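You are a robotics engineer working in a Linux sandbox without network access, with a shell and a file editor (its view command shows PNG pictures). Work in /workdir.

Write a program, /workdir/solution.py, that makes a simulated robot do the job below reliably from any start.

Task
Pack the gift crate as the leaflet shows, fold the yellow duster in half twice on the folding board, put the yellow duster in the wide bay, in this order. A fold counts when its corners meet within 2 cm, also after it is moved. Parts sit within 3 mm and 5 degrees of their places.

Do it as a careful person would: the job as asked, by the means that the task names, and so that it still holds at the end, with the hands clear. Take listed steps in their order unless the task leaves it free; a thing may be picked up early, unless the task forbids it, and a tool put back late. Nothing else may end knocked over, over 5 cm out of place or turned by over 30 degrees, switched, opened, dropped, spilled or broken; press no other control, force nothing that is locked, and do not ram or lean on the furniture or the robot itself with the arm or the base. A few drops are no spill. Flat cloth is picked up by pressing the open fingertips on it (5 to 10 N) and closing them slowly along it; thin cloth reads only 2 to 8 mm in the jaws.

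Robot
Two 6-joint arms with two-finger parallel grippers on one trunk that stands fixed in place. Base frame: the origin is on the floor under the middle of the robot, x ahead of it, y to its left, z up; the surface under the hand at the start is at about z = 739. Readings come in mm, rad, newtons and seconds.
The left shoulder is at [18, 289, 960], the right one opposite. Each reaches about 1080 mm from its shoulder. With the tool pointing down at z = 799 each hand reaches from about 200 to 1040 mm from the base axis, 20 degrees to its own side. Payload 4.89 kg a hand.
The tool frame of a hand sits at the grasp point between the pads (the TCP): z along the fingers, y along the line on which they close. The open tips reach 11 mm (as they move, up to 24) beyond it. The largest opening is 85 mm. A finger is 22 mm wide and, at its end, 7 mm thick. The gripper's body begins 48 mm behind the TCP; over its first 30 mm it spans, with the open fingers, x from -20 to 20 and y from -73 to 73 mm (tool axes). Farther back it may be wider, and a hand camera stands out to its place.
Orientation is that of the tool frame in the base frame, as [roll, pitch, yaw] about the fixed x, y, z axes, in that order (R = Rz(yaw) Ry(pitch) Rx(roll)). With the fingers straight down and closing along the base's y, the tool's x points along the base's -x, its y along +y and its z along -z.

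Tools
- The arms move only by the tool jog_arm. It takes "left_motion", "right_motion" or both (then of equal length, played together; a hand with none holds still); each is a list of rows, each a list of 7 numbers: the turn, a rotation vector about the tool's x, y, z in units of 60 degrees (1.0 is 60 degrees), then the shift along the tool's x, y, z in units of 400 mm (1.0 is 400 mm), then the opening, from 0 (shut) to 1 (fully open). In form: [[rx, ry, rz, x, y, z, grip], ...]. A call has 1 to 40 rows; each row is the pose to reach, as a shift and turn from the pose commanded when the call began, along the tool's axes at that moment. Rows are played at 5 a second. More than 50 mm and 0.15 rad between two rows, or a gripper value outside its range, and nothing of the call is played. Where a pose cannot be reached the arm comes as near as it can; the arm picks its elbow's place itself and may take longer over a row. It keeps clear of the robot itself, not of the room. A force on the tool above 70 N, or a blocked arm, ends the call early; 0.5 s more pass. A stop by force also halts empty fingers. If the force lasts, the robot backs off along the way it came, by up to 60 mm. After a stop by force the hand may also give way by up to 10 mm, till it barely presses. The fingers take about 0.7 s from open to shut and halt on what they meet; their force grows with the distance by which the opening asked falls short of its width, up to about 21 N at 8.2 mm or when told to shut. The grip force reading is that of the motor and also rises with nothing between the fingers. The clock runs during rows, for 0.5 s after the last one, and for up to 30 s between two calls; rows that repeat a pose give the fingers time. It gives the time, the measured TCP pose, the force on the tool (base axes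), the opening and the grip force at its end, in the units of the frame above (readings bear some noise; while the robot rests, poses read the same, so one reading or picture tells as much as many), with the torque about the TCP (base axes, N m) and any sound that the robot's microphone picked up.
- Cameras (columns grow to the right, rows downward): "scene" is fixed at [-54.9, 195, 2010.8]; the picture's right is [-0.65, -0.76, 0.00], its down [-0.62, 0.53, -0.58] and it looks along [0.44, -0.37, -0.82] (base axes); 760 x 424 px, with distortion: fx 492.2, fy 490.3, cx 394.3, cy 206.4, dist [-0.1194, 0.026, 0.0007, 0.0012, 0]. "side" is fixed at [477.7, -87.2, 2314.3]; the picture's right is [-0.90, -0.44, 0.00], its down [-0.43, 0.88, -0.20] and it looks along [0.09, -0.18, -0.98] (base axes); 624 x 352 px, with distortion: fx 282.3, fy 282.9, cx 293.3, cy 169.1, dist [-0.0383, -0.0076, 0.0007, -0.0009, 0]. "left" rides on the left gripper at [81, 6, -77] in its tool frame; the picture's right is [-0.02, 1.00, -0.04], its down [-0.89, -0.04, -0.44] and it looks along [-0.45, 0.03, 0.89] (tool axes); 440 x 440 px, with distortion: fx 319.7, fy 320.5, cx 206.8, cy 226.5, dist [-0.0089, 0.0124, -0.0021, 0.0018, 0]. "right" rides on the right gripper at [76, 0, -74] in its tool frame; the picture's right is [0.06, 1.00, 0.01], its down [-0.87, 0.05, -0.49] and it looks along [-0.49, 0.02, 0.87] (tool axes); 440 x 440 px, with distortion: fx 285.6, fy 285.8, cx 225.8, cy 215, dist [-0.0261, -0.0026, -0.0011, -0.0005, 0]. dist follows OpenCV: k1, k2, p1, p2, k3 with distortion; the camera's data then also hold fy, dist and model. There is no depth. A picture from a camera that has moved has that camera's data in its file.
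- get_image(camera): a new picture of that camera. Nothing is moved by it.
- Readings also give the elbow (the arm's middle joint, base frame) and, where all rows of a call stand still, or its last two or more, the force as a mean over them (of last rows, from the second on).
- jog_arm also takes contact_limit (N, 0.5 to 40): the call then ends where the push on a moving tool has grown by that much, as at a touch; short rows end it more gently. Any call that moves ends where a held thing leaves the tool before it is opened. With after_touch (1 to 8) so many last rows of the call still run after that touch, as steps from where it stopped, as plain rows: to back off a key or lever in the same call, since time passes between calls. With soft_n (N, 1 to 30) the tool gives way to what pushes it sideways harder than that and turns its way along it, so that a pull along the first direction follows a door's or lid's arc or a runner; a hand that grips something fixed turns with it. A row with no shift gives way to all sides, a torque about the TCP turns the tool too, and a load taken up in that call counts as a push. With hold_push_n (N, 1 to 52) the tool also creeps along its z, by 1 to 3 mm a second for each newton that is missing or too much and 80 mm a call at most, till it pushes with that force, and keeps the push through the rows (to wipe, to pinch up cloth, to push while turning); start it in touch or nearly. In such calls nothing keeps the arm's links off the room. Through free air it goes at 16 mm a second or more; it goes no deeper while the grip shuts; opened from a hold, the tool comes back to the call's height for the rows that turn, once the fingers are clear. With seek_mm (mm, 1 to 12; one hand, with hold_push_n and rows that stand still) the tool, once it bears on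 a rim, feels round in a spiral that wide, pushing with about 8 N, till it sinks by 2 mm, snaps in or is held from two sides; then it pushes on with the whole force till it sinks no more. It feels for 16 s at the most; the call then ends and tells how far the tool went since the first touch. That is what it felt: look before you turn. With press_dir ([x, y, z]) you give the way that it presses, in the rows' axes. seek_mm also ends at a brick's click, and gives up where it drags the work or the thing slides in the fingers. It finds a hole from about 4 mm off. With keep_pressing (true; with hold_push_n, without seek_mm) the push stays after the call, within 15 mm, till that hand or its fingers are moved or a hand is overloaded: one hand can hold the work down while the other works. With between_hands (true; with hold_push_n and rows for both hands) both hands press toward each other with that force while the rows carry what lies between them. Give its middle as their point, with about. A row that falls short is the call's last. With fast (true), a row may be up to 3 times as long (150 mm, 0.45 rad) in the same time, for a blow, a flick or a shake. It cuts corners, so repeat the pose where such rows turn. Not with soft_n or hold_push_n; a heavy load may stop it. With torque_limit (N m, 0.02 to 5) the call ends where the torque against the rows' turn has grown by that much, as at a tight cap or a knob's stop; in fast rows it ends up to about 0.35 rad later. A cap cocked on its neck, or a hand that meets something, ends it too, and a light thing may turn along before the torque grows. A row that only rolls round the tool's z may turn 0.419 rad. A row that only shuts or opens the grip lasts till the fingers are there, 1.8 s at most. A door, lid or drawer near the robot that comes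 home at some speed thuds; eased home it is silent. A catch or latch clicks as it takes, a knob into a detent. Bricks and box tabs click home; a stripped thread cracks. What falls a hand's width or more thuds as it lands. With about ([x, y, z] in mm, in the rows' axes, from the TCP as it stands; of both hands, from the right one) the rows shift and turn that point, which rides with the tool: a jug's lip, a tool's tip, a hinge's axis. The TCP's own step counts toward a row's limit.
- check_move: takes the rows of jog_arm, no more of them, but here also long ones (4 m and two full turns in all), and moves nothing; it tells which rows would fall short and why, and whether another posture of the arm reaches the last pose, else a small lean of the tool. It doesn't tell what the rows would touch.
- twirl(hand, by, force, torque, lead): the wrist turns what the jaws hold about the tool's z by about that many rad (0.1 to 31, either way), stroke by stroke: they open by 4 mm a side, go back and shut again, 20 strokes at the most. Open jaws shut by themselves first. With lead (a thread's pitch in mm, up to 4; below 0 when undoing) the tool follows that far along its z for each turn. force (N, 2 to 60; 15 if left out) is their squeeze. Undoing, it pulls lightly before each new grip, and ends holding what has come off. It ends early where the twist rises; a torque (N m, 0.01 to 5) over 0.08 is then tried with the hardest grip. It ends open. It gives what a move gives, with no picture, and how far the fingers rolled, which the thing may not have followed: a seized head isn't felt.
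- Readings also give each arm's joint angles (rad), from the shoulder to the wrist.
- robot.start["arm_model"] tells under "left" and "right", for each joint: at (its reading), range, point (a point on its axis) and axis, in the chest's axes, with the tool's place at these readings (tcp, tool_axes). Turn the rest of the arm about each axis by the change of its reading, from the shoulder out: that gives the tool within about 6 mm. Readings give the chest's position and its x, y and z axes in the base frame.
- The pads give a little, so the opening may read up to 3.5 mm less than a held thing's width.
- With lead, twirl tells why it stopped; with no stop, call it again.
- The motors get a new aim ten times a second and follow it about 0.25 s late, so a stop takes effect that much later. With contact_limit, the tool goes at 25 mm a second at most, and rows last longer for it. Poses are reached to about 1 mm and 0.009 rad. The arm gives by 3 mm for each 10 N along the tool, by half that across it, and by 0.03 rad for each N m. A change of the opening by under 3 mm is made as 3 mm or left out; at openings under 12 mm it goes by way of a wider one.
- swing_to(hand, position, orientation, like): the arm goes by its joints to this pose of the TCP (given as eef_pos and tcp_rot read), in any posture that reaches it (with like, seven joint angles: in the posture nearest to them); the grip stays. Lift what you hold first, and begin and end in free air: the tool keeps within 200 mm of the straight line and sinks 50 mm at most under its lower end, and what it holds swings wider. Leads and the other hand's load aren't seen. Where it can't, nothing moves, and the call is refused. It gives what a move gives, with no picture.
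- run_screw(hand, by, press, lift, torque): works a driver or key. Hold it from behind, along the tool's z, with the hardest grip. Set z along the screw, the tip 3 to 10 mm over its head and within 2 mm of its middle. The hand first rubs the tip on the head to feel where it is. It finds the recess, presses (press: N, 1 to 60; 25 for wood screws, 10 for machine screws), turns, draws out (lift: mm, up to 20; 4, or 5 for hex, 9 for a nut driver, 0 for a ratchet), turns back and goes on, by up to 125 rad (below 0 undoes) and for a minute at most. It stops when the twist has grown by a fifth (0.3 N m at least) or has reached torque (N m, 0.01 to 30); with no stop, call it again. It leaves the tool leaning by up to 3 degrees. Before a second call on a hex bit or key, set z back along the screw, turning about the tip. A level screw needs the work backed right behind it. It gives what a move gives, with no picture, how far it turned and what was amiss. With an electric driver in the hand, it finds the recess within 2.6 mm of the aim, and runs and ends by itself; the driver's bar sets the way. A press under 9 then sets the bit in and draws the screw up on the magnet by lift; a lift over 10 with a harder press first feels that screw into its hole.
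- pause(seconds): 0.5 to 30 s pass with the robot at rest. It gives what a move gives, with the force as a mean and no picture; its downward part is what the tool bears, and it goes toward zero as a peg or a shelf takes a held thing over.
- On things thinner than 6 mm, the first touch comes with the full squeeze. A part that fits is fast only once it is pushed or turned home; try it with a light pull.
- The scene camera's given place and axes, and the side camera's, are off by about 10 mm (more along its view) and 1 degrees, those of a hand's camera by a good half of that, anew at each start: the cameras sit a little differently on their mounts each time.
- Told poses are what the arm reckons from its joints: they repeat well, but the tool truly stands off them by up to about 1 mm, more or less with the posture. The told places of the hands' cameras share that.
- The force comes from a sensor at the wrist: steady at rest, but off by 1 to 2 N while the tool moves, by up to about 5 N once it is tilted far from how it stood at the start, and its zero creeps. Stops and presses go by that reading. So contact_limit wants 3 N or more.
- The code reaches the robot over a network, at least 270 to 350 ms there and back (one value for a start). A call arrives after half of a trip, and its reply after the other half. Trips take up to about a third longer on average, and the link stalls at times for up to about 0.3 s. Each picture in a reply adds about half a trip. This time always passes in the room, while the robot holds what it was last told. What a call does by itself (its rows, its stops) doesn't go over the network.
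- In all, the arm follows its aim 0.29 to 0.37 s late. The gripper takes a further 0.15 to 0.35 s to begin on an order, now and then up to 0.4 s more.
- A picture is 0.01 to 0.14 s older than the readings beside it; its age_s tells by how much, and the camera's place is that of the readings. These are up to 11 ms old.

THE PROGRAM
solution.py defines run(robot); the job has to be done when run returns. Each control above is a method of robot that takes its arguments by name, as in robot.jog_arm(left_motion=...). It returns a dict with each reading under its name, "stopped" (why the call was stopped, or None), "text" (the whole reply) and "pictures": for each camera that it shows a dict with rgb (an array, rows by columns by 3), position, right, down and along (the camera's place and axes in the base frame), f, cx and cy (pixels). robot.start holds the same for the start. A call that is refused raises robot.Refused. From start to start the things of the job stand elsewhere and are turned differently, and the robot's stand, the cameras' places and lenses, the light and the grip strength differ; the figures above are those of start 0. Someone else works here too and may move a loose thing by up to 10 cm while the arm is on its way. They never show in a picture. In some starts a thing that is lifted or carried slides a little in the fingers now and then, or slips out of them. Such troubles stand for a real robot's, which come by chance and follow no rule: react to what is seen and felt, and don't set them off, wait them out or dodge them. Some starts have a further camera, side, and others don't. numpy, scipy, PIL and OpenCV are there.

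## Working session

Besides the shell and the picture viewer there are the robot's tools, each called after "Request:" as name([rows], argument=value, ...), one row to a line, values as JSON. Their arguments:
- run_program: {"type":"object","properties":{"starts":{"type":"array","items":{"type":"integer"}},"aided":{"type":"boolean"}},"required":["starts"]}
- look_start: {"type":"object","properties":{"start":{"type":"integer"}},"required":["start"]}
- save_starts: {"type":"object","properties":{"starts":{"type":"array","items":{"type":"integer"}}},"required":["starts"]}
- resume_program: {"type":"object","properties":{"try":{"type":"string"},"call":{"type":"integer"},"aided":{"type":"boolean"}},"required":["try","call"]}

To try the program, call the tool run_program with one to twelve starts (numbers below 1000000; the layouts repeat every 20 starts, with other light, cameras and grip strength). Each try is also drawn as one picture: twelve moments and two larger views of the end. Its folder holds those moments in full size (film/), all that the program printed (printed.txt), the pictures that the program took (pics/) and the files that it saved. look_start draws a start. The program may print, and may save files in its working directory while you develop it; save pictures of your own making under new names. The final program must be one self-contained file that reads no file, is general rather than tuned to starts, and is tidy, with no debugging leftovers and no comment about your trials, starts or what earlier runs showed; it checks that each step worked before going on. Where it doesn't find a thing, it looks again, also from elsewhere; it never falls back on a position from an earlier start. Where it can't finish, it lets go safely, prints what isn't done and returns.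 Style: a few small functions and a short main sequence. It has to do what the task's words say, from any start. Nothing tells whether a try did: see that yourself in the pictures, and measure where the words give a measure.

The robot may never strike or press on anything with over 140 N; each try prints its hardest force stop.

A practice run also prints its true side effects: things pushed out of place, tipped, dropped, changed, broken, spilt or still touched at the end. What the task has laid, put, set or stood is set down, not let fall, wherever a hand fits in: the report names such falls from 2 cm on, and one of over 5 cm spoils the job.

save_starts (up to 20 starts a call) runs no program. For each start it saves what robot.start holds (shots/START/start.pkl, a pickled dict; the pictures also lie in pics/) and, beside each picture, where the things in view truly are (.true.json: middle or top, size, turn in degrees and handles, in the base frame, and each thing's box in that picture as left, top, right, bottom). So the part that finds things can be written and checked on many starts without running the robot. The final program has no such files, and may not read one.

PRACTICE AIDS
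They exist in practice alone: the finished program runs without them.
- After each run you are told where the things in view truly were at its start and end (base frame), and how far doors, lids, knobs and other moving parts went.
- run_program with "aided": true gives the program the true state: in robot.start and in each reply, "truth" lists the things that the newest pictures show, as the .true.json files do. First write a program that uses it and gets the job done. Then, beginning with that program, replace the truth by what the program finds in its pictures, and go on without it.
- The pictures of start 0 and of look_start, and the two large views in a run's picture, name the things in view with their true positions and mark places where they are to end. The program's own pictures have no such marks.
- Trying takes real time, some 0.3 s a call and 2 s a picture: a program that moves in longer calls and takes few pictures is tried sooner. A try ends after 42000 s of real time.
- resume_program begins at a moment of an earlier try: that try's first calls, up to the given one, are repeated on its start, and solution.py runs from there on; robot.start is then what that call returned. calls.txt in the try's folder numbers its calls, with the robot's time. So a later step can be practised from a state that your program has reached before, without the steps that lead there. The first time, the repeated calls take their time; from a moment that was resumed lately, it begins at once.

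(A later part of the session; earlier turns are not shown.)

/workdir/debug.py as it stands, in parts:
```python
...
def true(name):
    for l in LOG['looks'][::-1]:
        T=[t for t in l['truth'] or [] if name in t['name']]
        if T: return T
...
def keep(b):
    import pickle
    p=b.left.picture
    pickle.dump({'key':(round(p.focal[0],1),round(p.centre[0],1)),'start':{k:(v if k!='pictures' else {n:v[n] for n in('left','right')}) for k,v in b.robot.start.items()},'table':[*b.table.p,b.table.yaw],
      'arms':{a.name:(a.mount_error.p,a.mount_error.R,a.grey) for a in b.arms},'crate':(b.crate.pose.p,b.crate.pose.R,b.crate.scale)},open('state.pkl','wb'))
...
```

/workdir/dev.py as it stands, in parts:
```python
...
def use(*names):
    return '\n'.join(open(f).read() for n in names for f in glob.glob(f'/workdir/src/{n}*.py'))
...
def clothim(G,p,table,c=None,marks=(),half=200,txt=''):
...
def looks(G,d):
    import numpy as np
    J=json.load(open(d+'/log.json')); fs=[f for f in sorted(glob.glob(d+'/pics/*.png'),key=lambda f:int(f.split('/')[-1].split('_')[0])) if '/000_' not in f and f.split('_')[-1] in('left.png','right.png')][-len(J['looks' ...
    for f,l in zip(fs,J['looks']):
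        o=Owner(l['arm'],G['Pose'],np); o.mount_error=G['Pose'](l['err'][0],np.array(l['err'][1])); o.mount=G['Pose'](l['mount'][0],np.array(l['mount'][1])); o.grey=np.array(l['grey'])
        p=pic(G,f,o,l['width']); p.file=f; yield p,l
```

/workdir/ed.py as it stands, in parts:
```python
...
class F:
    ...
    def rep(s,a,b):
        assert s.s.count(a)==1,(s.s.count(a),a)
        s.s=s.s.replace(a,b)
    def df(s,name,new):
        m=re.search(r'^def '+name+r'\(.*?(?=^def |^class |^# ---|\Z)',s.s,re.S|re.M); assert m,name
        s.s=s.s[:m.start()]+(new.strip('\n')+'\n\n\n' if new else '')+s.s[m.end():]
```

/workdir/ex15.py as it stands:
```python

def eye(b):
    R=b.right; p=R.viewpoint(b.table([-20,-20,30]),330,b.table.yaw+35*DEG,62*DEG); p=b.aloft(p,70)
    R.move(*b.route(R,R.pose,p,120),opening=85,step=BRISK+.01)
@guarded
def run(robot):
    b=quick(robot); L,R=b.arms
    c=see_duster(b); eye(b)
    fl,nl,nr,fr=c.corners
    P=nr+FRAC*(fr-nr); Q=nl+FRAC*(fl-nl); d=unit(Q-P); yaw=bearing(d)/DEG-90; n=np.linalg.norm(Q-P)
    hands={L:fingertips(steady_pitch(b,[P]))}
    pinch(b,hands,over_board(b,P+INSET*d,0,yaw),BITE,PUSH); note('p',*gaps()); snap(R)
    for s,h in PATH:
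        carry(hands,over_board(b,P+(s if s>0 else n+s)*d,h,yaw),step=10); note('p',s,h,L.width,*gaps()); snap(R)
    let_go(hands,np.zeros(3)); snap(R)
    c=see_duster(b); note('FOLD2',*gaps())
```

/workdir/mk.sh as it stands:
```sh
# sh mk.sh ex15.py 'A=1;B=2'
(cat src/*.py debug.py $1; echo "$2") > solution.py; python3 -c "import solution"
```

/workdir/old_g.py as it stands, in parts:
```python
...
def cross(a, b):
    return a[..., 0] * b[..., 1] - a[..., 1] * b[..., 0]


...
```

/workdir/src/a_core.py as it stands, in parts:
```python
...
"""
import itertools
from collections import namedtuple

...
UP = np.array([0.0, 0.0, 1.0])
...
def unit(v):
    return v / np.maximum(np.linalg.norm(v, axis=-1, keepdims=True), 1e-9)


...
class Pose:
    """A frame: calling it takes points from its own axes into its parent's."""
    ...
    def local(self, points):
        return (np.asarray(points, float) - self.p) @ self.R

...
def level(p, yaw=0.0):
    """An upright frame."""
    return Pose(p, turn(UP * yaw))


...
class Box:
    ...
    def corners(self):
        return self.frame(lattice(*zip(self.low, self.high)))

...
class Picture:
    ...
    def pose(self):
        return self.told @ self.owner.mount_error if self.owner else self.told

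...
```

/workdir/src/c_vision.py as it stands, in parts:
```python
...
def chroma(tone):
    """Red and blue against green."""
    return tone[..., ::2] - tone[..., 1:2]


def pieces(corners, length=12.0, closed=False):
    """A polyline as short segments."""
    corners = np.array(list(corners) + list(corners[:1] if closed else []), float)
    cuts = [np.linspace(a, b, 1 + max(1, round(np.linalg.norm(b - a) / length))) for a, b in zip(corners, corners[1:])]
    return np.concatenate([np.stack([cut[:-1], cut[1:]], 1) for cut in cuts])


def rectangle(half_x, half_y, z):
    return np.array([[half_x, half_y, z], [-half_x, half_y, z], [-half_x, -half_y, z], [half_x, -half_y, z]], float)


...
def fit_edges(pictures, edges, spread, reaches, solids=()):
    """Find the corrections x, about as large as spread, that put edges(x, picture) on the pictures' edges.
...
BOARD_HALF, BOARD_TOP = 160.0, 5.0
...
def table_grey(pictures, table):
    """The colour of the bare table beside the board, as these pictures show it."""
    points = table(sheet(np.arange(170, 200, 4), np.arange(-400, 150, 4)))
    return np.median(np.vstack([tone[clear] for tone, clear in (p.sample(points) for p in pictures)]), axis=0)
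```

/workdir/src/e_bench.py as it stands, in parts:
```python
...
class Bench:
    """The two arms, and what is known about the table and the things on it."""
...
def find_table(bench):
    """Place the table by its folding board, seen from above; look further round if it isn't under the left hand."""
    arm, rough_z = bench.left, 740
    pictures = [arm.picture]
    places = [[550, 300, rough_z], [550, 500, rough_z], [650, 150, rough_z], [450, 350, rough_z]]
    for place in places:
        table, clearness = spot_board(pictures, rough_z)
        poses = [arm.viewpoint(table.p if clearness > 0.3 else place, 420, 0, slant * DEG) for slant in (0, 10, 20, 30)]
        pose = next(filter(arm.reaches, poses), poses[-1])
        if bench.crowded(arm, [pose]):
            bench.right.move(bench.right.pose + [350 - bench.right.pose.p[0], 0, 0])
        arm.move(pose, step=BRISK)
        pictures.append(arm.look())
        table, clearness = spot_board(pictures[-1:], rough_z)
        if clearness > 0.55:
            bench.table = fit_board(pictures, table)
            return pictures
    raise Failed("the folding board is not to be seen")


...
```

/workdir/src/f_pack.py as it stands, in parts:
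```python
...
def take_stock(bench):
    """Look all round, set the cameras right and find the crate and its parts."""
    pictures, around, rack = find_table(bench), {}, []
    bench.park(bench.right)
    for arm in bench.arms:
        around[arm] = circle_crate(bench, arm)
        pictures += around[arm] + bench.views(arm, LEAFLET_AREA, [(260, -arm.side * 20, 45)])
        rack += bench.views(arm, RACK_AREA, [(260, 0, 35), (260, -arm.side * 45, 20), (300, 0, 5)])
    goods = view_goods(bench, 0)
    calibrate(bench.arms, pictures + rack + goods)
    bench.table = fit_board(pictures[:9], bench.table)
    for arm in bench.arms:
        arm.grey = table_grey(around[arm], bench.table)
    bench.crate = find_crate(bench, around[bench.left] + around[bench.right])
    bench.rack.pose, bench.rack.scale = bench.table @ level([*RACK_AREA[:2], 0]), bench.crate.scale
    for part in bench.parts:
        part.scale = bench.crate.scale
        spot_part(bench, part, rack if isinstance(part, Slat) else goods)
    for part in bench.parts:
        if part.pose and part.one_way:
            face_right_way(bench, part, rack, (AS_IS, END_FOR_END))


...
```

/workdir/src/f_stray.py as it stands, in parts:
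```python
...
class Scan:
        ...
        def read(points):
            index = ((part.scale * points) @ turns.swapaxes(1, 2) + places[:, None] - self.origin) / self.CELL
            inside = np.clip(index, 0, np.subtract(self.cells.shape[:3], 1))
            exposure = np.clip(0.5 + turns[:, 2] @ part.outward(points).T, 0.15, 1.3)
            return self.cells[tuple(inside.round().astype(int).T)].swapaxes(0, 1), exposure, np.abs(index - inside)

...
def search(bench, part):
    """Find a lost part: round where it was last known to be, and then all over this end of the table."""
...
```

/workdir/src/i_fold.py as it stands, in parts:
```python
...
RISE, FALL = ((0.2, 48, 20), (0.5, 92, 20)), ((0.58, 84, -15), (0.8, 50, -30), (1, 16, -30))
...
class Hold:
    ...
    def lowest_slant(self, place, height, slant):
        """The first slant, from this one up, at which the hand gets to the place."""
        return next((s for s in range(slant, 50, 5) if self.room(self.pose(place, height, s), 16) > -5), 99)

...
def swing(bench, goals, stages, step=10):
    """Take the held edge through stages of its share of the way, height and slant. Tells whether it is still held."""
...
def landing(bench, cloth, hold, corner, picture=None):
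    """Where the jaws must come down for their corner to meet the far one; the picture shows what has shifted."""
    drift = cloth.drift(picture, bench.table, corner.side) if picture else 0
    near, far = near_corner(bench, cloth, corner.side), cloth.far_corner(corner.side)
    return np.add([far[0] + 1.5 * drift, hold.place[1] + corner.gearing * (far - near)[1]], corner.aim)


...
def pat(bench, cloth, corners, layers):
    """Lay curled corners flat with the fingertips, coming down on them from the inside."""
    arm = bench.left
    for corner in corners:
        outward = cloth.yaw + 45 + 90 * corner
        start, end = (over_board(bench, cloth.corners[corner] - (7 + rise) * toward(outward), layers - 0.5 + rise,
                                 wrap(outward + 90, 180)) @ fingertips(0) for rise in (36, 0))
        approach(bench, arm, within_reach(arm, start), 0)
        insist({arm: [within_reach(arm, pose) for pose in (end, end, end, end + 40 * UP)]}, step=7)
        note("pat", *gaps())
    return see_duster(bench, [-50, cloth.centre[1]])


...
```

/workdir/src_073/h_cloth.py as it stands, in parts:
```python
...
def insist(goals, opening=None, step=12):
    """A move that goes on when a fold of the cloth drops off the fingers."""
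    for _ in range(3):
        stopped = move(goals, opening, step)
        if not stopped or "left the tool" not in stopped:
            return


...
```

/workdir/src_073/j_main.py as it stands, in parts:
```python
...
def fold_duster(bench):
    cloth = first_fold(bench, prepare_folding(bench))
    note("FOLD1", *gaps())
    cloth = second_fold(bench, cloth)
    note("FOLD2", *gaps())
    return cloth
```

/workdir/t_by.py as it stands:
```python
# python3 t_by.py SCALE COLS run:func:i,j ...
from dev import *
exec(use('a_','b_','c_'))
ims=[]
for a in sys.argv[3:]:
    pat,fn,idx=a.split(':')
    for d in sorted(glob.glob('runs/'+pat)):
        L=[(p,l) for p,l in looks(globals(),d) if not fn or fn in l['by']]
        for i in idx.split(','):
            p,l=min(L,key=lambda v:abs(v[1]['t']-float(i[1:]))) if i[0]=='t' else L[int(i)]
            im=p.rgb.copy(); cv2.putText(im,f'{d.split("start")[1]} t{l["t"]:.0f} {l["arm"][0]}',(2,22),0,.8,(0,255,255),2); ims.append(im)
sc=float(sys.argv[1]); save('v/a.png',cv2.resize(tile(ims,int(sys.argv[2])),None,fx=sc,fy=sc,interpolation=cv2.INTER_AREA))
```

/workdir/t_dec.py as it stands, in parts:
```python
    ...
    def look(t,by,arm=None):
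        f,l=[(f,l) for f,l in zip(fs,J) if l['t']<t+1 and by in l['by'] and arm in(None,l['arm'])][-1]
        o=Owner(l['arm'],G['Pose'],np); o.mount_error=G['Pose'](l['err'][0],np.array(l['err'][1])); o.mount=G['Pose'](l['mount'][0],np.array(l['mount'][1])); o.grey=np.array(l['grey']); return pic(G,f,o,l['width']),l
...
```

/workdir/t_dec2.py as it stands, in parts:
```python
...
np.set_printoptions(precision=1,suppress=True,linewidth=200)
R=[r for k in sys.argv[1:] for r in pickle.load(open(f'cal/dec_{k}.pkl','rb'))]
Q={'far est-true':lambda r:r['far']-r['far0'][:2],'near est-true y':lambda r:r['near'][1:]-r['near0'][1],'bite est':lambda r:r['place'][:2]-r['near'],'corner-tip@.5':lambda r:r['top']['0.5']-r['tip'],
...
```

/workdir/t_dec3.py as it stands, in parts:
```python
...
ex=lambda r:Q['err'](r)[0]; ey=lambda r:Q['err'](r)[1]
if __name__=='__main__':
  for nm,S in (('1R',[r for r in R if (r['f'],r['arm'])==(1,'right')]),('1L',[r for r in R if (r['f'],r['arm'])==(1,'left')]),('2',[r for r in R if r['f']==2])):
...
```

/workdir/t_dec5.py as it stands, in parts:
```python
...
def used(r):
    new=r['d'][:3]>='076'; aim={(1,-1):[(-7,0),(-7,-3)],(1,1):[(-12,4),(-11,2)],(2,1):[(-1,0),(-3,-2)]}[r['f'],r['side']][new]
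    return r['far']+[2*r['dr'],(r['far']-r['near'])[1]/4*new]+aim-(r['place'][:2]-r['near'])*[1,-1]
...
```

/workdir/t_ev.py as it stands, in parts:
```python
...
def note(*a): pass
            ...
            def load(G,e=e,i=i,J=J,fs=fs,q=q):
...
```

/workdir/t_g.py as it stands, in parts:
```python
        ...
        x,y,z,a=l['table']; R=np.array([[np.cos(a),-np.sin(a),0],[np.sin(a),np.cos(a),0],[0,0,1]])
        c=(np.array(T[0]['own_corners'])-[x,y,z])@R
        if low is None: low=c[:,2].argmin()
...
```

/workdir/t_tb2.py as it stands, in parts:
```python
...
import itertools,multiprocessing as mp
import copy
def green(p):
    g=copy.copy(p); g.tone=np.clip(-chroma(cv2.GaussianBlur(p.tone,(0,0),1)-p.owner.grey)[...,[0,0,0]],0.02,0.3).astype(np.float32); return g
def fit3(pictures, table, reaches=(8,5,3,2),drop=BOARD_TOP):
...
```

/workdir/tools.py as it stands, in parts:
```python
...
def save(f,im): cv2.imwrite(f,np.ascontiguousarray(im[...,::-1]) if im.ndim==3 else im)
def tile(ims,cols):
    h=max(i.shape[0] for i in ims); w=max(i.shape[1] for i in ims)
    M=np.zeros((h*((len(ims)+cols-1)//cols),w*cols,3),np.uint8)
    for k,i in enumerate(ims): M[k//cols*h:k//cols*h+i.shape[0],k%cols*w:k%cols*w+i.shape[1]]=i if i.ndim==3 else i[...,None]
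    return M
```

```bash
cd /workdir && cat > e1.py <<'E'
from ed import F
with F('src/a_core.py') as f: f.rep("import itertools\n","import copy\nimport itertools\n")
with F('src/c_vision.py') as f:
    f.df('fit_board','''def greenness(picture):
    """A copy of the picture that shows only how much greener than the table things are."""
    green = copy.copy(picture)
    red = chroma(cv2.GaussianBlur(picture.tone, (0, 0), 1) - picture.owner.grey)[..., [0, 0, 0]]
    green.tone = np.float32(np.clip(-red, 0.02, 0.3))
    return green


def fit_board(pictures, table):
    """Set the table's frame right, first by the board's colour and then by its edges."""
    outline = pieces(rectangle(BOARD_HALF, BOARD_HALF, BOARD_TOP), 16, closed=True)
    outward = np.cross(unit(outline[:, 1] - outline[:, 0]), UP)

    def edges(x, picture):
        facing = outward @ table.local(picture.pose.p) > BOARD_HALF
        return (table @ level(x[:3], x[3]))(outline - BOARD_TOP * UP * facing[:, None, None])

    for views, reaches in (([*map(greenness, pictures)], (16, 10, 6, 4, 3)), (pictures, (2, 2))):
        x, _ = fit_edges(views, edges, [10, 10, 10, 0.05], reaches)
        table = table @ level(x[:3], x[3])
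    return table
''')
with F('src/e_bench.py') as f:
    f.rep("bench.table = fit_board(pictures, table)","bench.table = table")
    f.rep('"""Place the table by its folding board, seen from above; look further round if it isn\'t under the left hand."""','"""Place the table roughly by its folding board; look further round if it isn\'t under the left hand."""')
with F('src/f_pack.py') as f:
    f.rep("""    bench.table = fit_board(pictures[:9], bench.table)
    for arm in bench.arms:
        arm.grey = table_grey(around[arm], bench.table)
""","""    for arm in bench.arms:
        arm.grey = table_grey(around[arm], bench.table)
    bench.table = fit_board(pictures[:9], bench.table)
""")
E
python3 e1.py; sed -n '/FOLD1/,$p' runs/077_start143/notes.txt | grep -vE 'load|  see| turn|held thing' | cut -c1-250 | head -24; echo; sed -n '/FOLD2/,$p' runs/077_start149/notes.txt | grep -vE 'load|held thing' | cut -c1-200 | head -30
```

```text
1019 FOLD1 [10, 6, 261, 260, 266, 255] [[34, -83, 6], [43, -77, 7], [41, 184, 3], [40, 178, 3]]
1019 fold2 left 70
1108 !! left None [1.57 1.   6.96] press slide
1120 over [13.] [12, 9, 259, 262, 268, 252] [[44, 121, 6], [35, 130, 8], [-224, 131, -4], [-218, 138, -2]]
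1120 refused left 83 55 0 56 5 9 left hand would fall short: row 7, 8, 9, 10, 11, 12, 13, 14, 15, 16, 17 (row 7: the arm would meet the robot's body; short by 19.0 mm and 0.122 rad; another posture of the arm reaches the last pose)
1120 refused left 83 55 0 48 2 9 left hand would fall short: row 7, 8, 9, 10, 11, 12, 13, 14, 15, 16, 17 (row 7: the arm would meet the robot's body; short by 19.0 mm and 0.122 rad; another posture of the arm reaches the last pose)
1120 refused left 83 55 0 40 1 9 left hand would fall short: row 7, 8, 9, 10, 11, 12, 13, 14, 15, 16, 17 (row 7: the arm would meet the robot's body; short by 19.0 mm and 0.122 rad; another posture of the arm reaches the last pose)
1120 refused left 83 30 0 56 -99 False False
1120 refused left 83 30 0 48 -99 False False
1120 refused left 83 30 0 40 -99 False False
1120 refused left 83 30 15 56 -99 False False
1120 refused left 83 30 15 48 -99 False False
1120 refused left 83 30 15 40 -99 False False
1120 refused left 83 30 30 56 -99 False False
1120 refused left 83 30 30 48 -99 False False
1120 refused left 83 30 30 40 -99 False False
1120 refused left 83 45 0 56 -99 False False
1120 refused left 83 45 0 48 -99 False False
1120 refused left 83 45 0 40 -99 False False
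1120 refused left 83 45 15 56 -99 False False
1120 refused left 83 45 15 48 -99 False False
1120 refused left 83 45 15 40 -99 False False
1120 refused left 83 45 30 56 -99 False False
1120 refused left 83 45 30 48 -99 False False

1232 FOLD2 [13, 15, 14, 13, 2, 20] [[41, 139, 6], [28, 141, 8], [42, 140, 5], [41, 125, 5]]
1252   see 0.26 [130. 135.] 1.075 1 [126 129 119 130]
1262 hold right -72 25 0 40 35
1273 took 12.0 [13, 15, 13, 12, 3, 19] [[-99, -9, 6], [-112, -7, 7], [-98, -6, 5], [-99, -21, 5]]
1278 ON END 12.0
1278 PUT BACK
1294   see 0.26 [131. 135.] 1.072 1 [127 130 123 129]
1312   see 0.26 [131. 136.] 1.068 0 [127 130 122 131]
1322 hold right -82 25 0 40 35
1333 took 12.0 [13, 15, 14, 12, 3, 20] [[-98, -19, 6], [-111, -16, 8], [-97, -17, 5], [-98, -32, 5]]
1339 ON END 12.0
1339 PUT BACK
1354   see 0.24 [131. 136.] 1.073 0 [126 128 121 130]
1374   see 0.25 [130. 134.] 1.076 1 [125 129 121 129]
1384 hold right -76 25 0 40 35
1396 took 11.6 [13, 15, 13, 13, 2, 19] [[-96, -12, 6], [-110, -10, 8], [-96, -10, 5], [-97, -25, 5]]
1403 ON END 11.6
1403 PUT BACK
1417   see 0.26 [133. 136.] 1.077 2 [129 129 123 128]
1417 CRASH [('run', 2234), ('put_away', 2087), ('take_packet', 2069)] Failed('the folded duster does not stay in the jaws')
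```

```bash
cd /workdir; sed -n '/FOLD1/,$p' runs/077_start143/notes.txt | grep -vE 'load|  see| turn|held thing|False False' | cut -c1-215 | tail -n +7; grep ' hold ' runs/0{72,76,77}_start{83,123,143,62,122,142}/notes.txt 2>/dev/null | sed -E 's/runs.//; s/.notes.txt:[0-9]+ hold//' | tr '\n' ';'; python3 t_by.py .7 4 '077_start149:take_packet:0,1,4' '077_start14[04]:take_edge:-1'
```

```text
1120 refused left 83 55 0 40 1 9 left hand would fall short: row 7, 8, 9, 10, 11, 12, 13, 14, 15, 16, 17 (row 7: the arm would meet the robot's body; short by 19.0 mm and 0.122 rad; another posture of the arm reache
1120 PUT BACK
1142 fold2 left 70
1182 over [10.] [12, 10, 259, 261, 269, 250] [[48, 130, 6], [38, 137, 8], [-222, 137, -1], [-213, 143, 0]]
1182 refused left 88 55 0 56 5 9 left hand would fall short: row 7, 8, 9, 10, 11, 12, 13, 14, 15, 16, 17 (row 7: the arm would meet the robot's body; short by 15.0 mm and 0.087 rad; another posture of the arm reache
1182 refused left 88 55 0 48 2 9 left hand would fall short: row 7, 8, 9, 10, 11, 12, 13, 14, 15, 16, 17 (row 7: the arm would meet the robot's body; short by 15.0 mm and 0.087 rad; another posture of the arm reache
1182 refused left 88 55 0 40 1 9 left hand would fall short: row 7, 8, 9, 10, 11, 12, 13, 14, 15, 16, 17 (row 7: the arm would meet the robot's body; short by 15.0 mm and 0.087 rad; another posture of the arm reache
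1182 PUT BACK
1207 fold2 right -60
1330 over [171.] [10, 25, 239, 232, 246, 225] [[-230, 50, -20], [-234, 41, -18], [-120, -167, 14], [-141, -164, 2]]
1350 ROLLED [9, 5, 238, 243, 247, 234] [[-113, 77, 6], [-113, 68, 8], [-65, -166, 4], [-70, -163, 5]]
1371 fold2 left 70
1433 over [170.] [8, 6, 260, 263, 268, 256] [[-224, 197, -27], [-226, 189, -25], [-209, -70, 0], [-214, -66, -2]]
1441 !! left None [0.85 0.21 7.06] press slide
1457 ROLLED [4, 7, 246, 244, 250, 241] [[-107, 226, 1], [-104, 222, 2], [-109, -24, 6], [-114, -19, 6]]
1479 CRASH [('run', 2234), ('fold_duster', 2113), ('second_fold', 2052)] Failed("the duster's edge does not stay in the jaws")
072_start83 right -52 30 15 40 10;072_start83 left 141 45 0 56 -27;072_start83 right -51 30 15 40 10;072_start83 right -74 25 15 40 3;072_start62 right -124 15 0 40 43;072_start62 left 78 55 15 56 -1;072_start62 left 91 45 0 56 -27;072_start62 right -67 25 0 30 50;076_start123 right -55 15 0 40 12;076_start123 left 137 45 0 56 -27;076_start123 right -60 30 15 40 10;076_start123 right -66 25 15 40 8;076_start122 right -114 15 0 40 59;076_start122 right -115 15 0 40 54;076_start122 right -91 45 30 40 70;076_start122 left 101 45 0 56 -27;076_start122 left 89 45 0 48 -10;076_start122 left 89 55 15 56 -1;076_start122 right -69 15 0 40 67;076_start122 right -82 15 0 40 55;077_start143 right -47 30 15 40 14;077_start143 left 143 45 0 56 -27;077_start142 right -120 15 0 40 50;077_start142 right -117 15 0 40 46;077_start142 left 80 55 15 56 -1;077_start142 left 87 45 0 56 -27;077_start142 left 88 45 0 48 -10;077_start142 right -70 15 0 36 52;
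```

View /workdir/v/a.png

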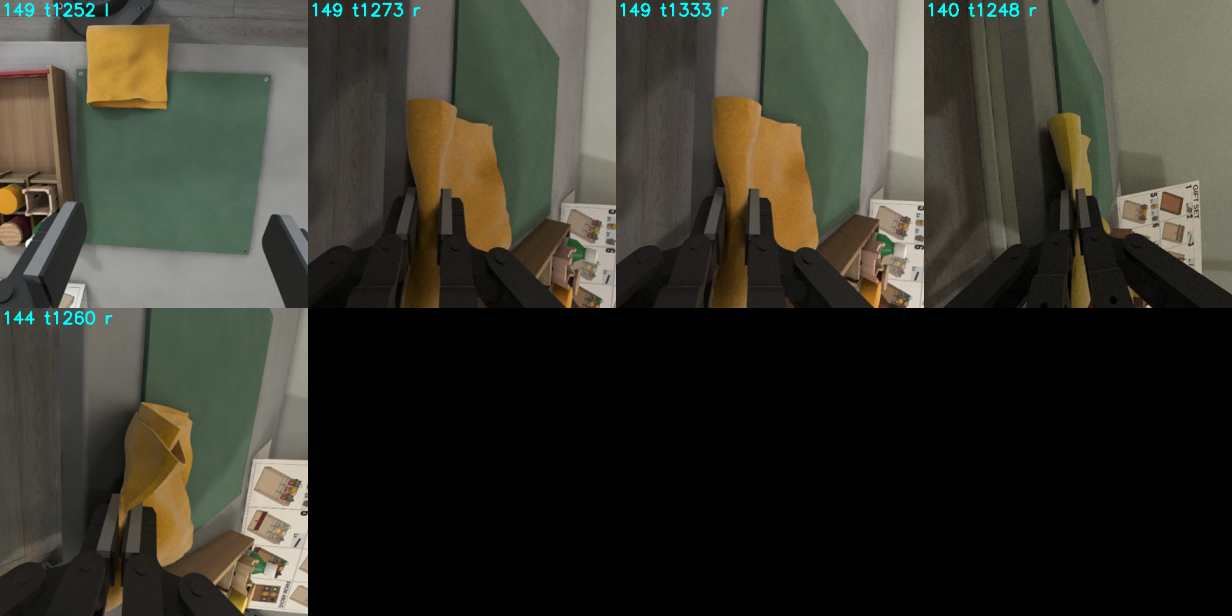

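```bash
cd /workdir && cat > t_q.py <<'E'
import sys,glob,re,ast,numpy as np
def C(l): return np.array(ast.literal_eval(l[l.rindex('[['):]))
for r in sys.argv[1:]:
  for d in sorted(glob.glob(f'runs/{r}_start*')):
    L=open(d+'/notes.txt').read().split('\n')
    i1=[i for i,l in enumerate(L) if 'FOLD1' in l]; i2=[i for i,l in enumerate(L) if 'FOLD2' in l]
    if not i1: continue
    c0=C([l for l in L[:i1[0]] if ' over ' in l][-1]); c1=C(L[i1[0]])
    far=sorted(np.argsort(-c0[:,0])[:2],key=lambda k:c0[k,1]); near=sorted(np.argsort(c0[:,0])[:2],key=lambda k:c0[k,1])
    f=lambda v:'%4d%4d'%tuple(v[:2])
    cl=C([l for l in L[:i1[0]] if ' p 1 ' in l][-1])
    o=d[5:].replace('_start','_').ljust(8)+'held R'+f(cl[near[0]]-cl[far[0]])+' L'+f(cl[near[1]]-cl[far[1]])+' | F1 R'+f(c1[near[0]]-c1[far[0]])+' L'+f(c1[near[1]]-c1[far[1]])
    if i2:
        c0=C([l for l in L[:i2[0]] if ' over ' in l][-1]); c2=C(L[i2[0]]); k=int(c0[far[1],0]>c0[far[0],0])
        b,bt,t,tt=far[k],near[k],near[1-k],far[1-k]
        o+=' | pre'+f(c0[bt]-c0[b])+f(c0[t]-c0[tt])+' | F2 layers'+f(c2[bt]-c2[b])+','+f(c2[t]-c2[b])+','+f(c2[tt]-c2[b])+' '+[l for l in L[:i2[0]] if ' hold ' in l][-1].split()[2][0]
    print(o)
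E
python3 t_q.py 077 076 072
```

```text
077_140 held R -12   6 L  -2   5 | F1 R  -4   7 L   3   3 | pre  -7  -4  -2   3 | F2 layers  -7  -5,   3  -5,  -1  -7 l
077_141 held R -25  -1 L -20  -5 | F1 R  -2  -2 L  -8  -7 | pre   1  -2   6  -9 | F2 layers   3  -1,  -8 -12,  -9  -2 r
077_142 held R  -6   3 L  -9  -1 | F1 R   5   2 L   5   1 | pre  -4   4  -9   0 | F2 layers  -4   4,   5  -2,  -7  -3 l
077_143 held R   1   1 L  -5   8 | F1 R   9   6 L   1   6
077_144 held R -11  -6 L -14  10 | F1 R  -2   0 L   1   5 | pre  -5  -1  -6   1 | F2 layers  -5  -1,   8  -5,  -7  -1 r
077_145 held R -10   2 L  -3  -2 | F1 R   4   1 L   2  -2 | pre  -3   4  -2   3 | F2 layers  -2   5,   9   4,   5   2 l
077_146 held R  -7  -7 L  -4   6 | F1 R  -5   0 L  11   3 | pre  -3  -4  -3  19 | F2 layers  -2  -5,   1   2,  -2 -18 r
077_147 held R -18  -1 L  -6  -7 | F1 R -17  -4 L  -2  -6 | pre   1 -20   2  -3 | F2 layers   4 -20,  -2  -7,  -2  -3 r
077_148 held R   3  -2 L -27 -19 | F1 R  11  -3 L  -5  -7 | pre   4  10  -3  -6 | F2 layers   4   8,   4  12,   6  13 l
077_149 held R -22  -7 L -13   3 | F1 R -15   1 L  -5   6 | pre  -6 -14  -8  -2 | F2 layers  -1 -15,  -1  -1, -14   1 l
077_150 held R  -6  -8 L -12   3 | F1 R   9  -2 L  -5   3 | pre  -3  14  -5  -7 | F2 layers  -1  14,   4  10,   0  16 l
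077_151 held R -10   3 L -14   0 | F1 R  -3   2 L  -6   2 | pre  -3  -2  -2  -4 | F2 layers  -3  -2,  15 -10,  10  -6 r
076_120 held R  -7   9 L  -5   4 | F1 R  -3  10 L   3   3 | pre -11  -3  -7   0 | F2 layers  -7  -5,   5  -6,  -2  -6 l
076_122 held R -16   1 L  -8   7 | F1 R   6   6 L  10   7 | pre -10   7 -10  10 | F2 layers  -6   4,   7  10,  -3   1 l
076_123 held R  -5   6 L  -6  -1 | F1 R  -4   6 L   1   1 | pre  -8  -7  -2  -1 | F2 layers  -8  -5,   2  -3,  -7   0 r
076_124 held R  11   7 L   1   4 | F1 R  15   5 L   6   4 | pre  -8  15  -6   4 | F2 layers  -8  15,   0   9,  -9  11 r
076_125 held R -51   6 L -18  -3 | F1 R -21  -1 L   1  -2 | pre  -4 -23  -2  -4 | F2 layers   1 -24,   1  -1,  -5   0 l
076_130 held R  -2   3 L  -6   0 | F1 R   1   1 L   7   0 | pre  -8   3  -9   3 | F2 layers  -7   4,  13   4,   6   2 l
076_131 held R   3   4 L  -5   2 | F1 R  11   4 L   1   5 | pre  -7   9  -5   0 | F2 layers  -3   6,   7   5,  -1   7 r
076_132 held R -15  -8 L  -7  -3 | F1 R  -5  -7 L   2  -9 | pre   6  -3   9   2 | F2 layers   8  -3,  11 -10,  12  -8 l
076_133 held R -37   8 L  -9   8 | F1 R  -5   9 L  -6   4 | pre -11  -7  -6  -7 | F2 layers  -2 -12,   7  -5,  -1   1 l
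076_138 held R -22  12 L -23  -8 | F1 R  -6   8 L  -4   4 | pre  -9  -4  -3  -5 | F2 layers  -2  -5,   5  -6,  -1  -5 r
072_34  held R  -3  10 L   0   6 | F1 R   6   8 L   4   7 | pre -12   5 -10  -1 | F2 layers  -8   3,   5   3,  -5   6 l
072_35  held R   0   3 L  -6  -5 | F1 R   5   2 L   4   0 | pre  -4   5  -3   3 | F2 layers  -3   5,   8   3,   3   5 r
072_36  held R  -8   8 L -10   1 | F1 R  -8   7 L  -9   3 | pre  -8  -9  -5  -8 | F2 layers  -6 -10,   1  -8, -10   1 r
072_39  held R  -4  13 L  -9   8 | F1 R  -2  11 L  -1   9 | pre -12  -7  -9  -3 | F2 layers  -4 -10,  14  -5,   6  -4 l
072_41  held R -17   2 L -17  -5 | F1 R -15   1 L  -6  -5 | pre  -1 -16   0  -6 | F2 layers  -1 -16,   6  -9,   5  -2 r
072_44  held R  -2   5 L -10  11 | F1 R   6   8 L   0  11 | pre  -9   7  -8   6 | F2 layers  -6   3,  -1  10, -19  11 r
072_45  held R -30  20 L  -7   4 | F1 R  -7   7 L  -4   7 | pre  -8 -10  -8  -5 | F2 layers   2 -14,  10  -7,   0   0 l
072_49  held R  -6  10 L  -4   6 | F1 R   3   9 L  -1  10 | pre -10   3 -12  -5 | F2 layers  -7   2,   7   1,  -6   5 l
072_50  held R  -9  17 L  -3  -1 | F1 R   8  16 L   8   3 | pre -17   7  -5   6 | F2 layers -11   4,  -5  11,  -8   6 l
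072_62  held R  -7   7 L   0  -5 | F1 R  -5   3 L   4   0 | pre  -7  -6  -3   0 | F2 layers  -3  -8,   2  -4,  -3  -5 l
072_73  held R -15   1 L -18   0 | F1 R   1  -3 L  -7  -6 | pre   1   1   2  -8 | F2 layers   4   1,   7  -1,   6   7 l
072_83  held R   3   1 L -10  -4 | F1 R  11   0 L  -1  -1 | pre   0   9  -2  -2 | F2 layers   0  10,  20   8,  16  11 r
```

```bash
cd /workdir; cat > t_v1.py <<'E'
from dev import *
exec(use('a_','b_','c_'))
ims=[]
for r in sys.argv[2:]:
    d=glob.glob('runs/'+r.replace('_','_start'))[0]; t=float([l for l in open(d+'/notes.txt') if sys.argv[1] in l][0].split()[0])
    p,l=min(((p,l) for p,l in looks(globals(),d) if 'see_duster' in l['by']),key=lambda v:abs(v[1]['t']-t))
    T=level(l['table'][:3],l['table'][3]); c=T.local([t for t in l['truth'] if 'duster' in t['name']][0]['own_corners']); m=c.mean(0)*[1,1,0]
    im=clothim(globals(),p,T@Pose(m),None,c-m,160,r); ims.append(np.vstack([im[:20],im[125:310]]))
save('v/a.png',tile(ims,4))
E
python3 t_v1.py FOLD1 076_125 077_147 077_149 072_41 076_124 077_148 076_131 072_83 077_146 072_50 077_150 072_39
```

```text
(no output)
```

View /workdir/v/a.png

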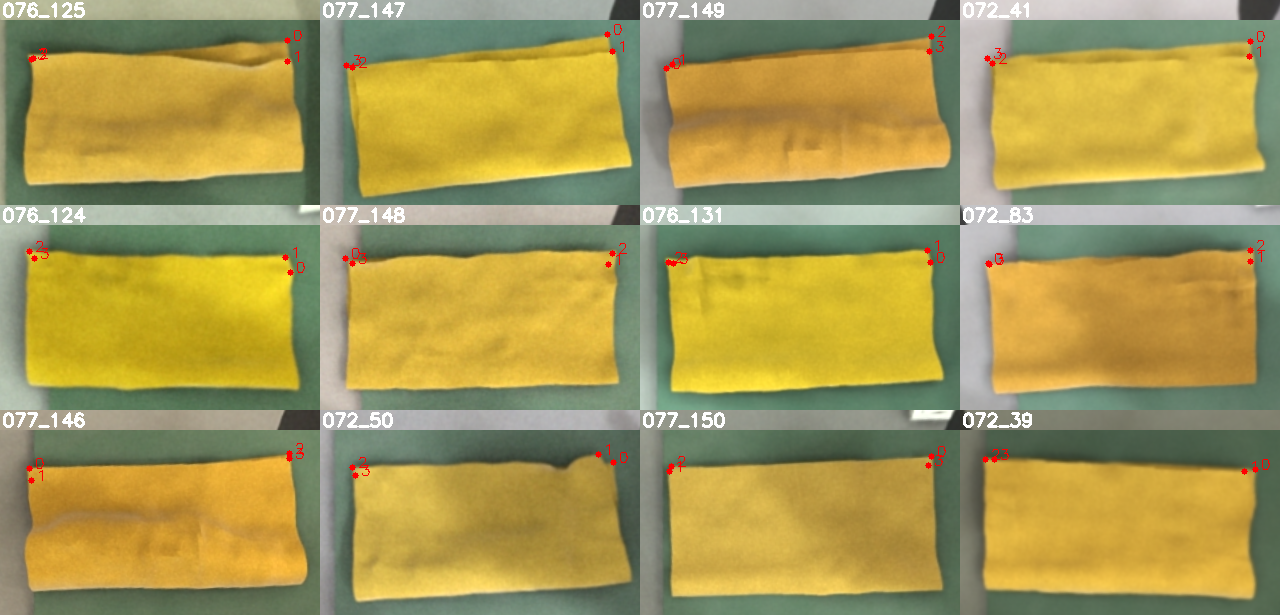

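```bash
cd /workdir && cat t_dec.py && python3 t_dec.py 077 | tail -3
```

```text
from dev import *
import numpy as np,re
np.set_printoptions(precision=1,suppress=True,linewidth=200)
rows=[]
for r in sys.argv[1:]:
  for d in sorted(glob.glob(f'runs/{r}_*')):
    G={}; src=open(d+'/solution.py').read(); exec(src[:src.index('# ---- development')],G)
    N=[l for l in open(d+'/notes.txt').read().split('\n')]; C=lambda l:np.array(eval(l[l.index('[['):]),float)
    if not any('FOLD1' in l for l in N): continue
    J=json.load(open(d+'/log.json'))['looks']; fs=[f for f in sorted(glob.glob(d+'/pics/*.png'),key=lambda f:int(f.split('/')[-1].split('_')[0])) if '/000_' not in f and f.split('_')[-1] in('left.png','right.png')][-len(J):]
    def look(t,by,arm=None):
        f,l=[(f,l) for f,l in zip(fs,J) if l['t']<t+1 and by in l['by'] and arm in(None,l['arm'])][-1]
        o=Owner(l['arm'],G['Pose'],np); o.mount_error=G['Pose'](l['err'][0],np.array(l['err'][1])); o.mount=G['Pose'](l['mount'][0],np.array(l['mount'][1])); o.grey=np.array(l['grey']); return pic(G,f,o,l['width']),l
    for i,l in enumerate(N):
        if ' FOLD' not in l: continue
        f=int(l.split()[1][-1]); j=max(k for k in range(i) if ' over ' in N[k]); t=lambda l:float(l.split()[0]); fl=[x for x in N[:i] if ' FLAT ' in x][-1]
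        p,lk=look(t(N[j]),'see_duster'); T=G['level'](lk['table'][:3],lk['table'][3]); hid=[G['Box'](T,[-300,-500,0],[300,-178,50])]; cl=G['Cloth'](p,T,hid); c0=C(N[j]); e=C(l)
        class B: front=float(fl.split()[3]); duster=np.sqrt(G['Cloth'](look(t(fl),'see_duster')[0],T,hid).area)-2
        P={x.split()[2]:C(x) for x in N[j:i] if x.split()[1]=='p'}; far=np.argsort(-c0[:,0])[:2]; near=np.argsort(c0[:,0])[:2]
        for h in [x.split() for x in N[j:i] if x.split()[1]=='hold']:
            side=1 if f==2 or h[2]=='left' else -1; k=side>0
            a,b=([far[np.argsort(c0[far,1])[int(k)]]],[near[np.argsort(c0[near,1])[int(k)]]]) if f==1 else (far,near)
            q,_=look(t(l),'turn_over',h[2]); tip=T.local(q.owner.pose([-min(int(h[4])/2,9),0,23.8])); dr=cl.drift(q,T,side)
            grid=G['sheet'](np.arange(-75,76),np.arange(-130,131),7)+[*cl.far_corner(side).round(),0]
            Y=[G['yellowness'](x,T(grid)).astype('i1') for x in [p,q]+[look(t(l),'turn_over',{'left':'right','right':'left'}[h[2]])[0]]*(f==1)]
            q,_=look(t(l),'take_edge',h[2]); pl=T.local(q.owner.pose([-min(int(h[4])/2,9),0,23.8]))
            rows.append(dict(d=d[5:],f=f,arm=h[2],side=side,lean=int(h[4]),skew=int(h[5]),slant=int(h[6]),far=cl.far_corner(side),near=G['near_corner'](B,cl,side),far0=c0[a].mean(0),near0=c0[b].mean(0),place=pl,tip=tip,dr=dr,duster=B.duster,front=B.front,
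               top={s:P[s][b].mean(0) for s in P},bot={s:P[s][a].mean(0) for s in P},te=e[b].mean(0),be=e[a].mean(0),hy=int(h[3]),Y=Y,outline=cl.outline,corner=cl.corners[0 if side>0 else 3],ncorner=cl.corners[1 if side>0 else 2]))
pickle.dump(rows,open(f'cal/dec_{sys.argv[1]}.pkl','wb'))
```

```bash
cd /workdir && sed -n '/def used/,/^[a-zA-Z]/p' t_dec5.py | head -12; cat > t_d6.py <<'E'
import pickle,numpy as np,re
s=open('t_dec5.py').read(); exec(re.search(r'def used.*?\n(?=\S)',s,re.S)[0])
R=[r for k in('072','073','076','077') for r in pickle.load(open(f'cal/dec_{k}.pkl','rb'))]
for r in R:
    r['jaw']=r['far'][0]+1.5*r['dr']+{(1,-1):-17.5,(1,1):-21.5,(2,1):-17}[r['f'],r['side']] if r['d'][:3]=='077' else used(r)[0]
if __name__=='__main__':
  print('run lean skew slant | err | farerr dr truedrift(.5,1,end) | bite | over_est trueover z')
  for r in sorted([r for r in R if r['f']==1 and r['side']==-1],key=lambda r:(r['te']-r['be'])[0]):
    D=lambda s:r['bot'][s][0]-r['far0'][0]
    print(r['d'].replace('_start','_').ljust(8),'%2d %2d %2d |%4d |%3d %3d %3d %3d %3d |%3d |%3d %3d %3d'%(r['lean'],r['skew'],r['slant'],(r['te']-r['be'])[0],r['far'][0]-r['far0'][0],r['dr'],D('0.5'),D('1'),r['be'][0]-r['far0'][0],r['te'][0]-r['jaw'],r['front']-r['near'][0],r['front']-r['near0'][0],r['near0'][2]))
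E
python3 t_d6.py
```

```text
def used(r):
    new=r['d'][:3]>='076'; aim={(1,-1):[(-7,0),(-7,-3)],(1,1):[(-12,4),(-11,2)],(2,1):[(-1,0),(-3,-2)]}[r['f'],r['side']][new]
    return r['far']+[2*r['dr'],(r['far']-r['near'])[1]/4*new]+aim-(r['place'][:2]-r['near'])*[1,-1]
G=(('1R',[r for r in R if (r['f'],r['arm'])==(1,'right')]),('1L',[r for r in R if (r['f'],r['arm'])==(1,'left')]),('2',[r for r in R if r['f']==2]))
run lean skew slant | err | farerr dr truedrift(.5,1,end) | bite | over_est trueover z
076_125  30 15 40 | -21 |  5  -3   1  12  13 | 14 | 23  10 -17
077_147  30 15 56 | -17 |  4   5   5  21  22 | 10 | 18   9  -9
072_41   30  0 56 | -15 |  3   2   1  12  13 |  9 | 19  10 -11
077_149  45 30 56 | -15 |  4  11  10  28  30 | 11 | 17  17  -3
072_36    0  0 48 |  -8 |  5   6   2  17  18 | 11 | 18  18 -13
072_45   30 15 40 |  -7 |  2   7  -1  25  24 | 21 | 21   5 -14
073_58   45 15 48 |  -6 |  2   2   0   3   3 | 13 | 22  16 -11
073_82   30 30 40 |  -6 |-15  23   1  17  18 | 12 | 36  11 -11
076_138  45 15 48 |  -6 |  2  -2  -7  10  11 | 24 | 16  13 -11
072_62   15  0 40 |  -5 |  3   2  -2   2   3 |  6 | 13   7  -5
076_132  30 15 40 |  -5 |  2   3   0   1   2 |  9 | 21   7 -14
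076_133  30  0 48 |  -5 |  6   6   4  29  31 | 29 | 23  16 -15
077_146  15 15 48 |  -5 |  2   7   3  11  13 | 12 | 16  20  -1
073_52   30 30 40 |  -4 |  5   4   2   8   8 |  7 | 14  14  -5
076_123  15  0 40 |  -4 |  4   7   4   9   9 |  8 | 24  20 -17
077_140  30 15 56 |  -4 |  3   4   3   6   7 | 10 | 14   6 -11
073_68   30 30 40 |  -3 |  0   2   2   2   1 | 15 | 20   9  -7
076_120  30 15 56 |  -3 |  4   6   4  15  17 | 16 | 17  10 -13
077_151   0  0 48 |  -3 |  1   3   3   8   8 | 16 | 20  15 -17
072_39   30  0 56 |  -2 |  7   7   3   5   7 |  6 | 25  10 -11
077_141  30  0 56 |  -2 | -1  -3   1   1   1 | 22 | 16  16 -24
077_144  15  0 40 |  -2 |  4   4  -1  10  10 | 15 | 14  15   0
072_73   30  0 48 |   1 |  5   2   1   2   4 | 18 | 23  12 -14
073_54   45 30 56 |   1 |  3   4   2   5   6 | 13 | 16  12 -10
073_69   45 30 56 |   1 |  2   5   2  11  12 | 17 | 15  18   0
076_130   0  0 48 |   1 |  1   7   0   5   7 | 12 | 19  10 -11
072_49   45 30 56 |   3 |  2   8   0  10  11 | 13 | 17  13 -10
073_51    0  0 48 |   4 |  4   1  -4  -3  -2 | 13 | 17  13  -7
073_64   15  0 40 |   4 |  3   4   1   3   4 | 13 | 17  15  -8
077_145  30 15 40 |   4 |  2   5   0   3   4 | 15 | 21  18 -13
072_35   30  0 40 |   5 |  3   6   0   7   9 | 14 | 12  11  -3
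077_142  15  0 40 |   5 |  9   2   1   6   9 | 19 | 13  17  -2
072_34   30  0 40 |   6 |  6   4   1   4   5 | 14 | 17  15  -7
072_44   15  0 40 |   6 |  3   3  -2   0   1 | 16 | 16  15   0
073_56    0  0 48 |   6 |  3   4   0   2   2 | 17 | 20  14 -10
076_122  45 30 40 |   6 |  8   6   3  17  24 | 23 | 11  15  -3
072_50    0  0 48 |   8 |  2   1  -5   5   5 | 25 | 14  10  -6
073_103  30 15 40 |   8 |  3   7   1   2   2 |  8 | 14  11  -4
077_143  30 15 40 |   9 |  5   5   1   1   3 | 16 | 19  13  -7
077_150   0  0 48 |   9 |  3   4   2   2   3 | 20 | 13   9 -12
072_83   30 15 40 |  11 |  7   4   0   4   4 | 14 | 11   9   0
073_65   30 30 40 |  11 |  4   3  -2   0   1 | 18 | 15  19   5
076_131   0  0 48 |  11 |  4   4   2   2   3 | 15 | 11  12  -6
077_148  30 30 40 |  11 |  1   0 -13 -12 -13 | 13 | 17  18  -3
076_124  15  0 40 |  15 |  4   6   0   0   0 | 16 | 16  16  -5
073_70    0  0 48 |  16 |  2   2  -8  -8  -8 | 21 | 18  15 -11
```

```bash
cd /workdir; for r in 061 063 066 067 068 069 070 071; do f=$(ls -d runs/${r}_start* | head -1); echo $r $(grep -hE '^RISE|^SWING|^ARC|\(0\.5, [0-9]+, ' $f/solution.py | head -2); done
```

```text
061 TURN = ((0.2, 48, 20), (0.5, 92, -10), (0.8, 50, -30), (1, 16, -30)) # the edge's way: share, height and slant
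063 TURN = ((0.2, 48, 20), (0.5, 92, -10), (0.8, 50, -30), (1, 16, -30)) # the edge's way: share, height and slant
066 TURN = ((0.2, 48, 20), (0.5, 92, -10), (0.8, 50, -30), (1, 16, -30)) # the edge's way: share, height and slant
067 RISE, FALL = ((0.2, 48, 20), (0.5, 92, 20)), ((0.58, 84, -15), (0.8, 50, -30), (1, 16, -30))
068 RISE, FALL = ((0.2, 48, 20), (0.5, 92, 20)), ((0.58, 84, -15), (0.8, 50, -30), (1, 16, -30))
069 RISE, FALL = ((0.2, 48, 20), (0.5, 92, 20)), ((0.58, 84, -15), (0.8, 50, -30), (1, 16, -30))
070 RISE, FALL = ((0.2, 48, 20), (0.5, 92, 20)), ((0.58, 84, -15), (0.8, 50, -30), (1, 16, -30))
071 RISE, FALL = ((0.2, 48, 20), (0.5, 92, 20)), ((0.58, 84, -15), (0.8, 50, -30), (1, 16, -30))
```

```bash
cd /workdir && cat > ex33.py <<'E'

ARCS={'A':RISE+FALL,
 'B':((0.2,54,20),(0.5,106,10),(0.58,100,-15),(0.8,62,-30),(1,16,-30)),
 'C':((0.2,58,20),(0.5,118,10),(0.58,112,-15),(0.8,68,-30),(1,16,-30)),
 'D':((0.2,56,20),(0.55,128,0),(0.62,120,-15),(0.8,76,-30),(1,16,-30)),
 'E':((0.2,46,20),(0.5,100,10),(0.62,114,-10),(0.8,74,-30),(1,16,-30))}
BACK=((0.8,74,-30),(0.58,122,-10),(0.45,112,10),(0.2,50,20),(0.02,14,20))
def cycles(b,cloth,holds,f):
    c0=corners(); far=sorted(np.argsort(-c0[:,0])[:2],key=lambda k:c0[k,1]); near=sorted(np.argsort(c0[:,0])[:2],key=lambda k:c0[k,1])
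    k0=int(b.left.picture.focal[0]*1000)%5; names=[*('ABCDE'*3)[k0:k0+5],'BCE'[k0%3]]
    for n,v in enumerate(names):
        c=corners(); goals={h:landing(b,cloth,h,k)+(c-c0)[far[k.side>0],:2] for h,k in holds.items()}; rec=[c[far+near].round(1).tolist()]
        for st in ARCS[v]:
            if not swing(b,goals,[st]): return False
            rec.append(corners()[far+near].round(1).tolist())
        STATE['tag']=v; [h.arm.look() for h in list(holds)[:1]]; t=true('duster')[0]
        note('CYC',repr((f,n,v,[(h.arm.name,h.lean,h.lowest_slant(g,16,-30),g.round(1).tolist(),h.arm.width) for h,g in goals.items()],b.table.local(t['centre']).round(1).tolist(),t['lies_open'],rec)))
        if n<len(names)-1 and not swing(b,goals,BACK): return False
    insist({h.arm:[h.arm.pose] for h in goals},16)
    return swing(b,goals,((1.09,22,-30),(1.05,70,0)),step=7)
def turn_over(b,cloth,holds): return cycles(b,cloth,holds,3-len(holds))
@guarded
def run(robot):
    b=Bench(robot); take_stock(b); keep(b); fold_duster(b)
E
sh mk.sh ex33.py ''
```

```text
(no output)
```

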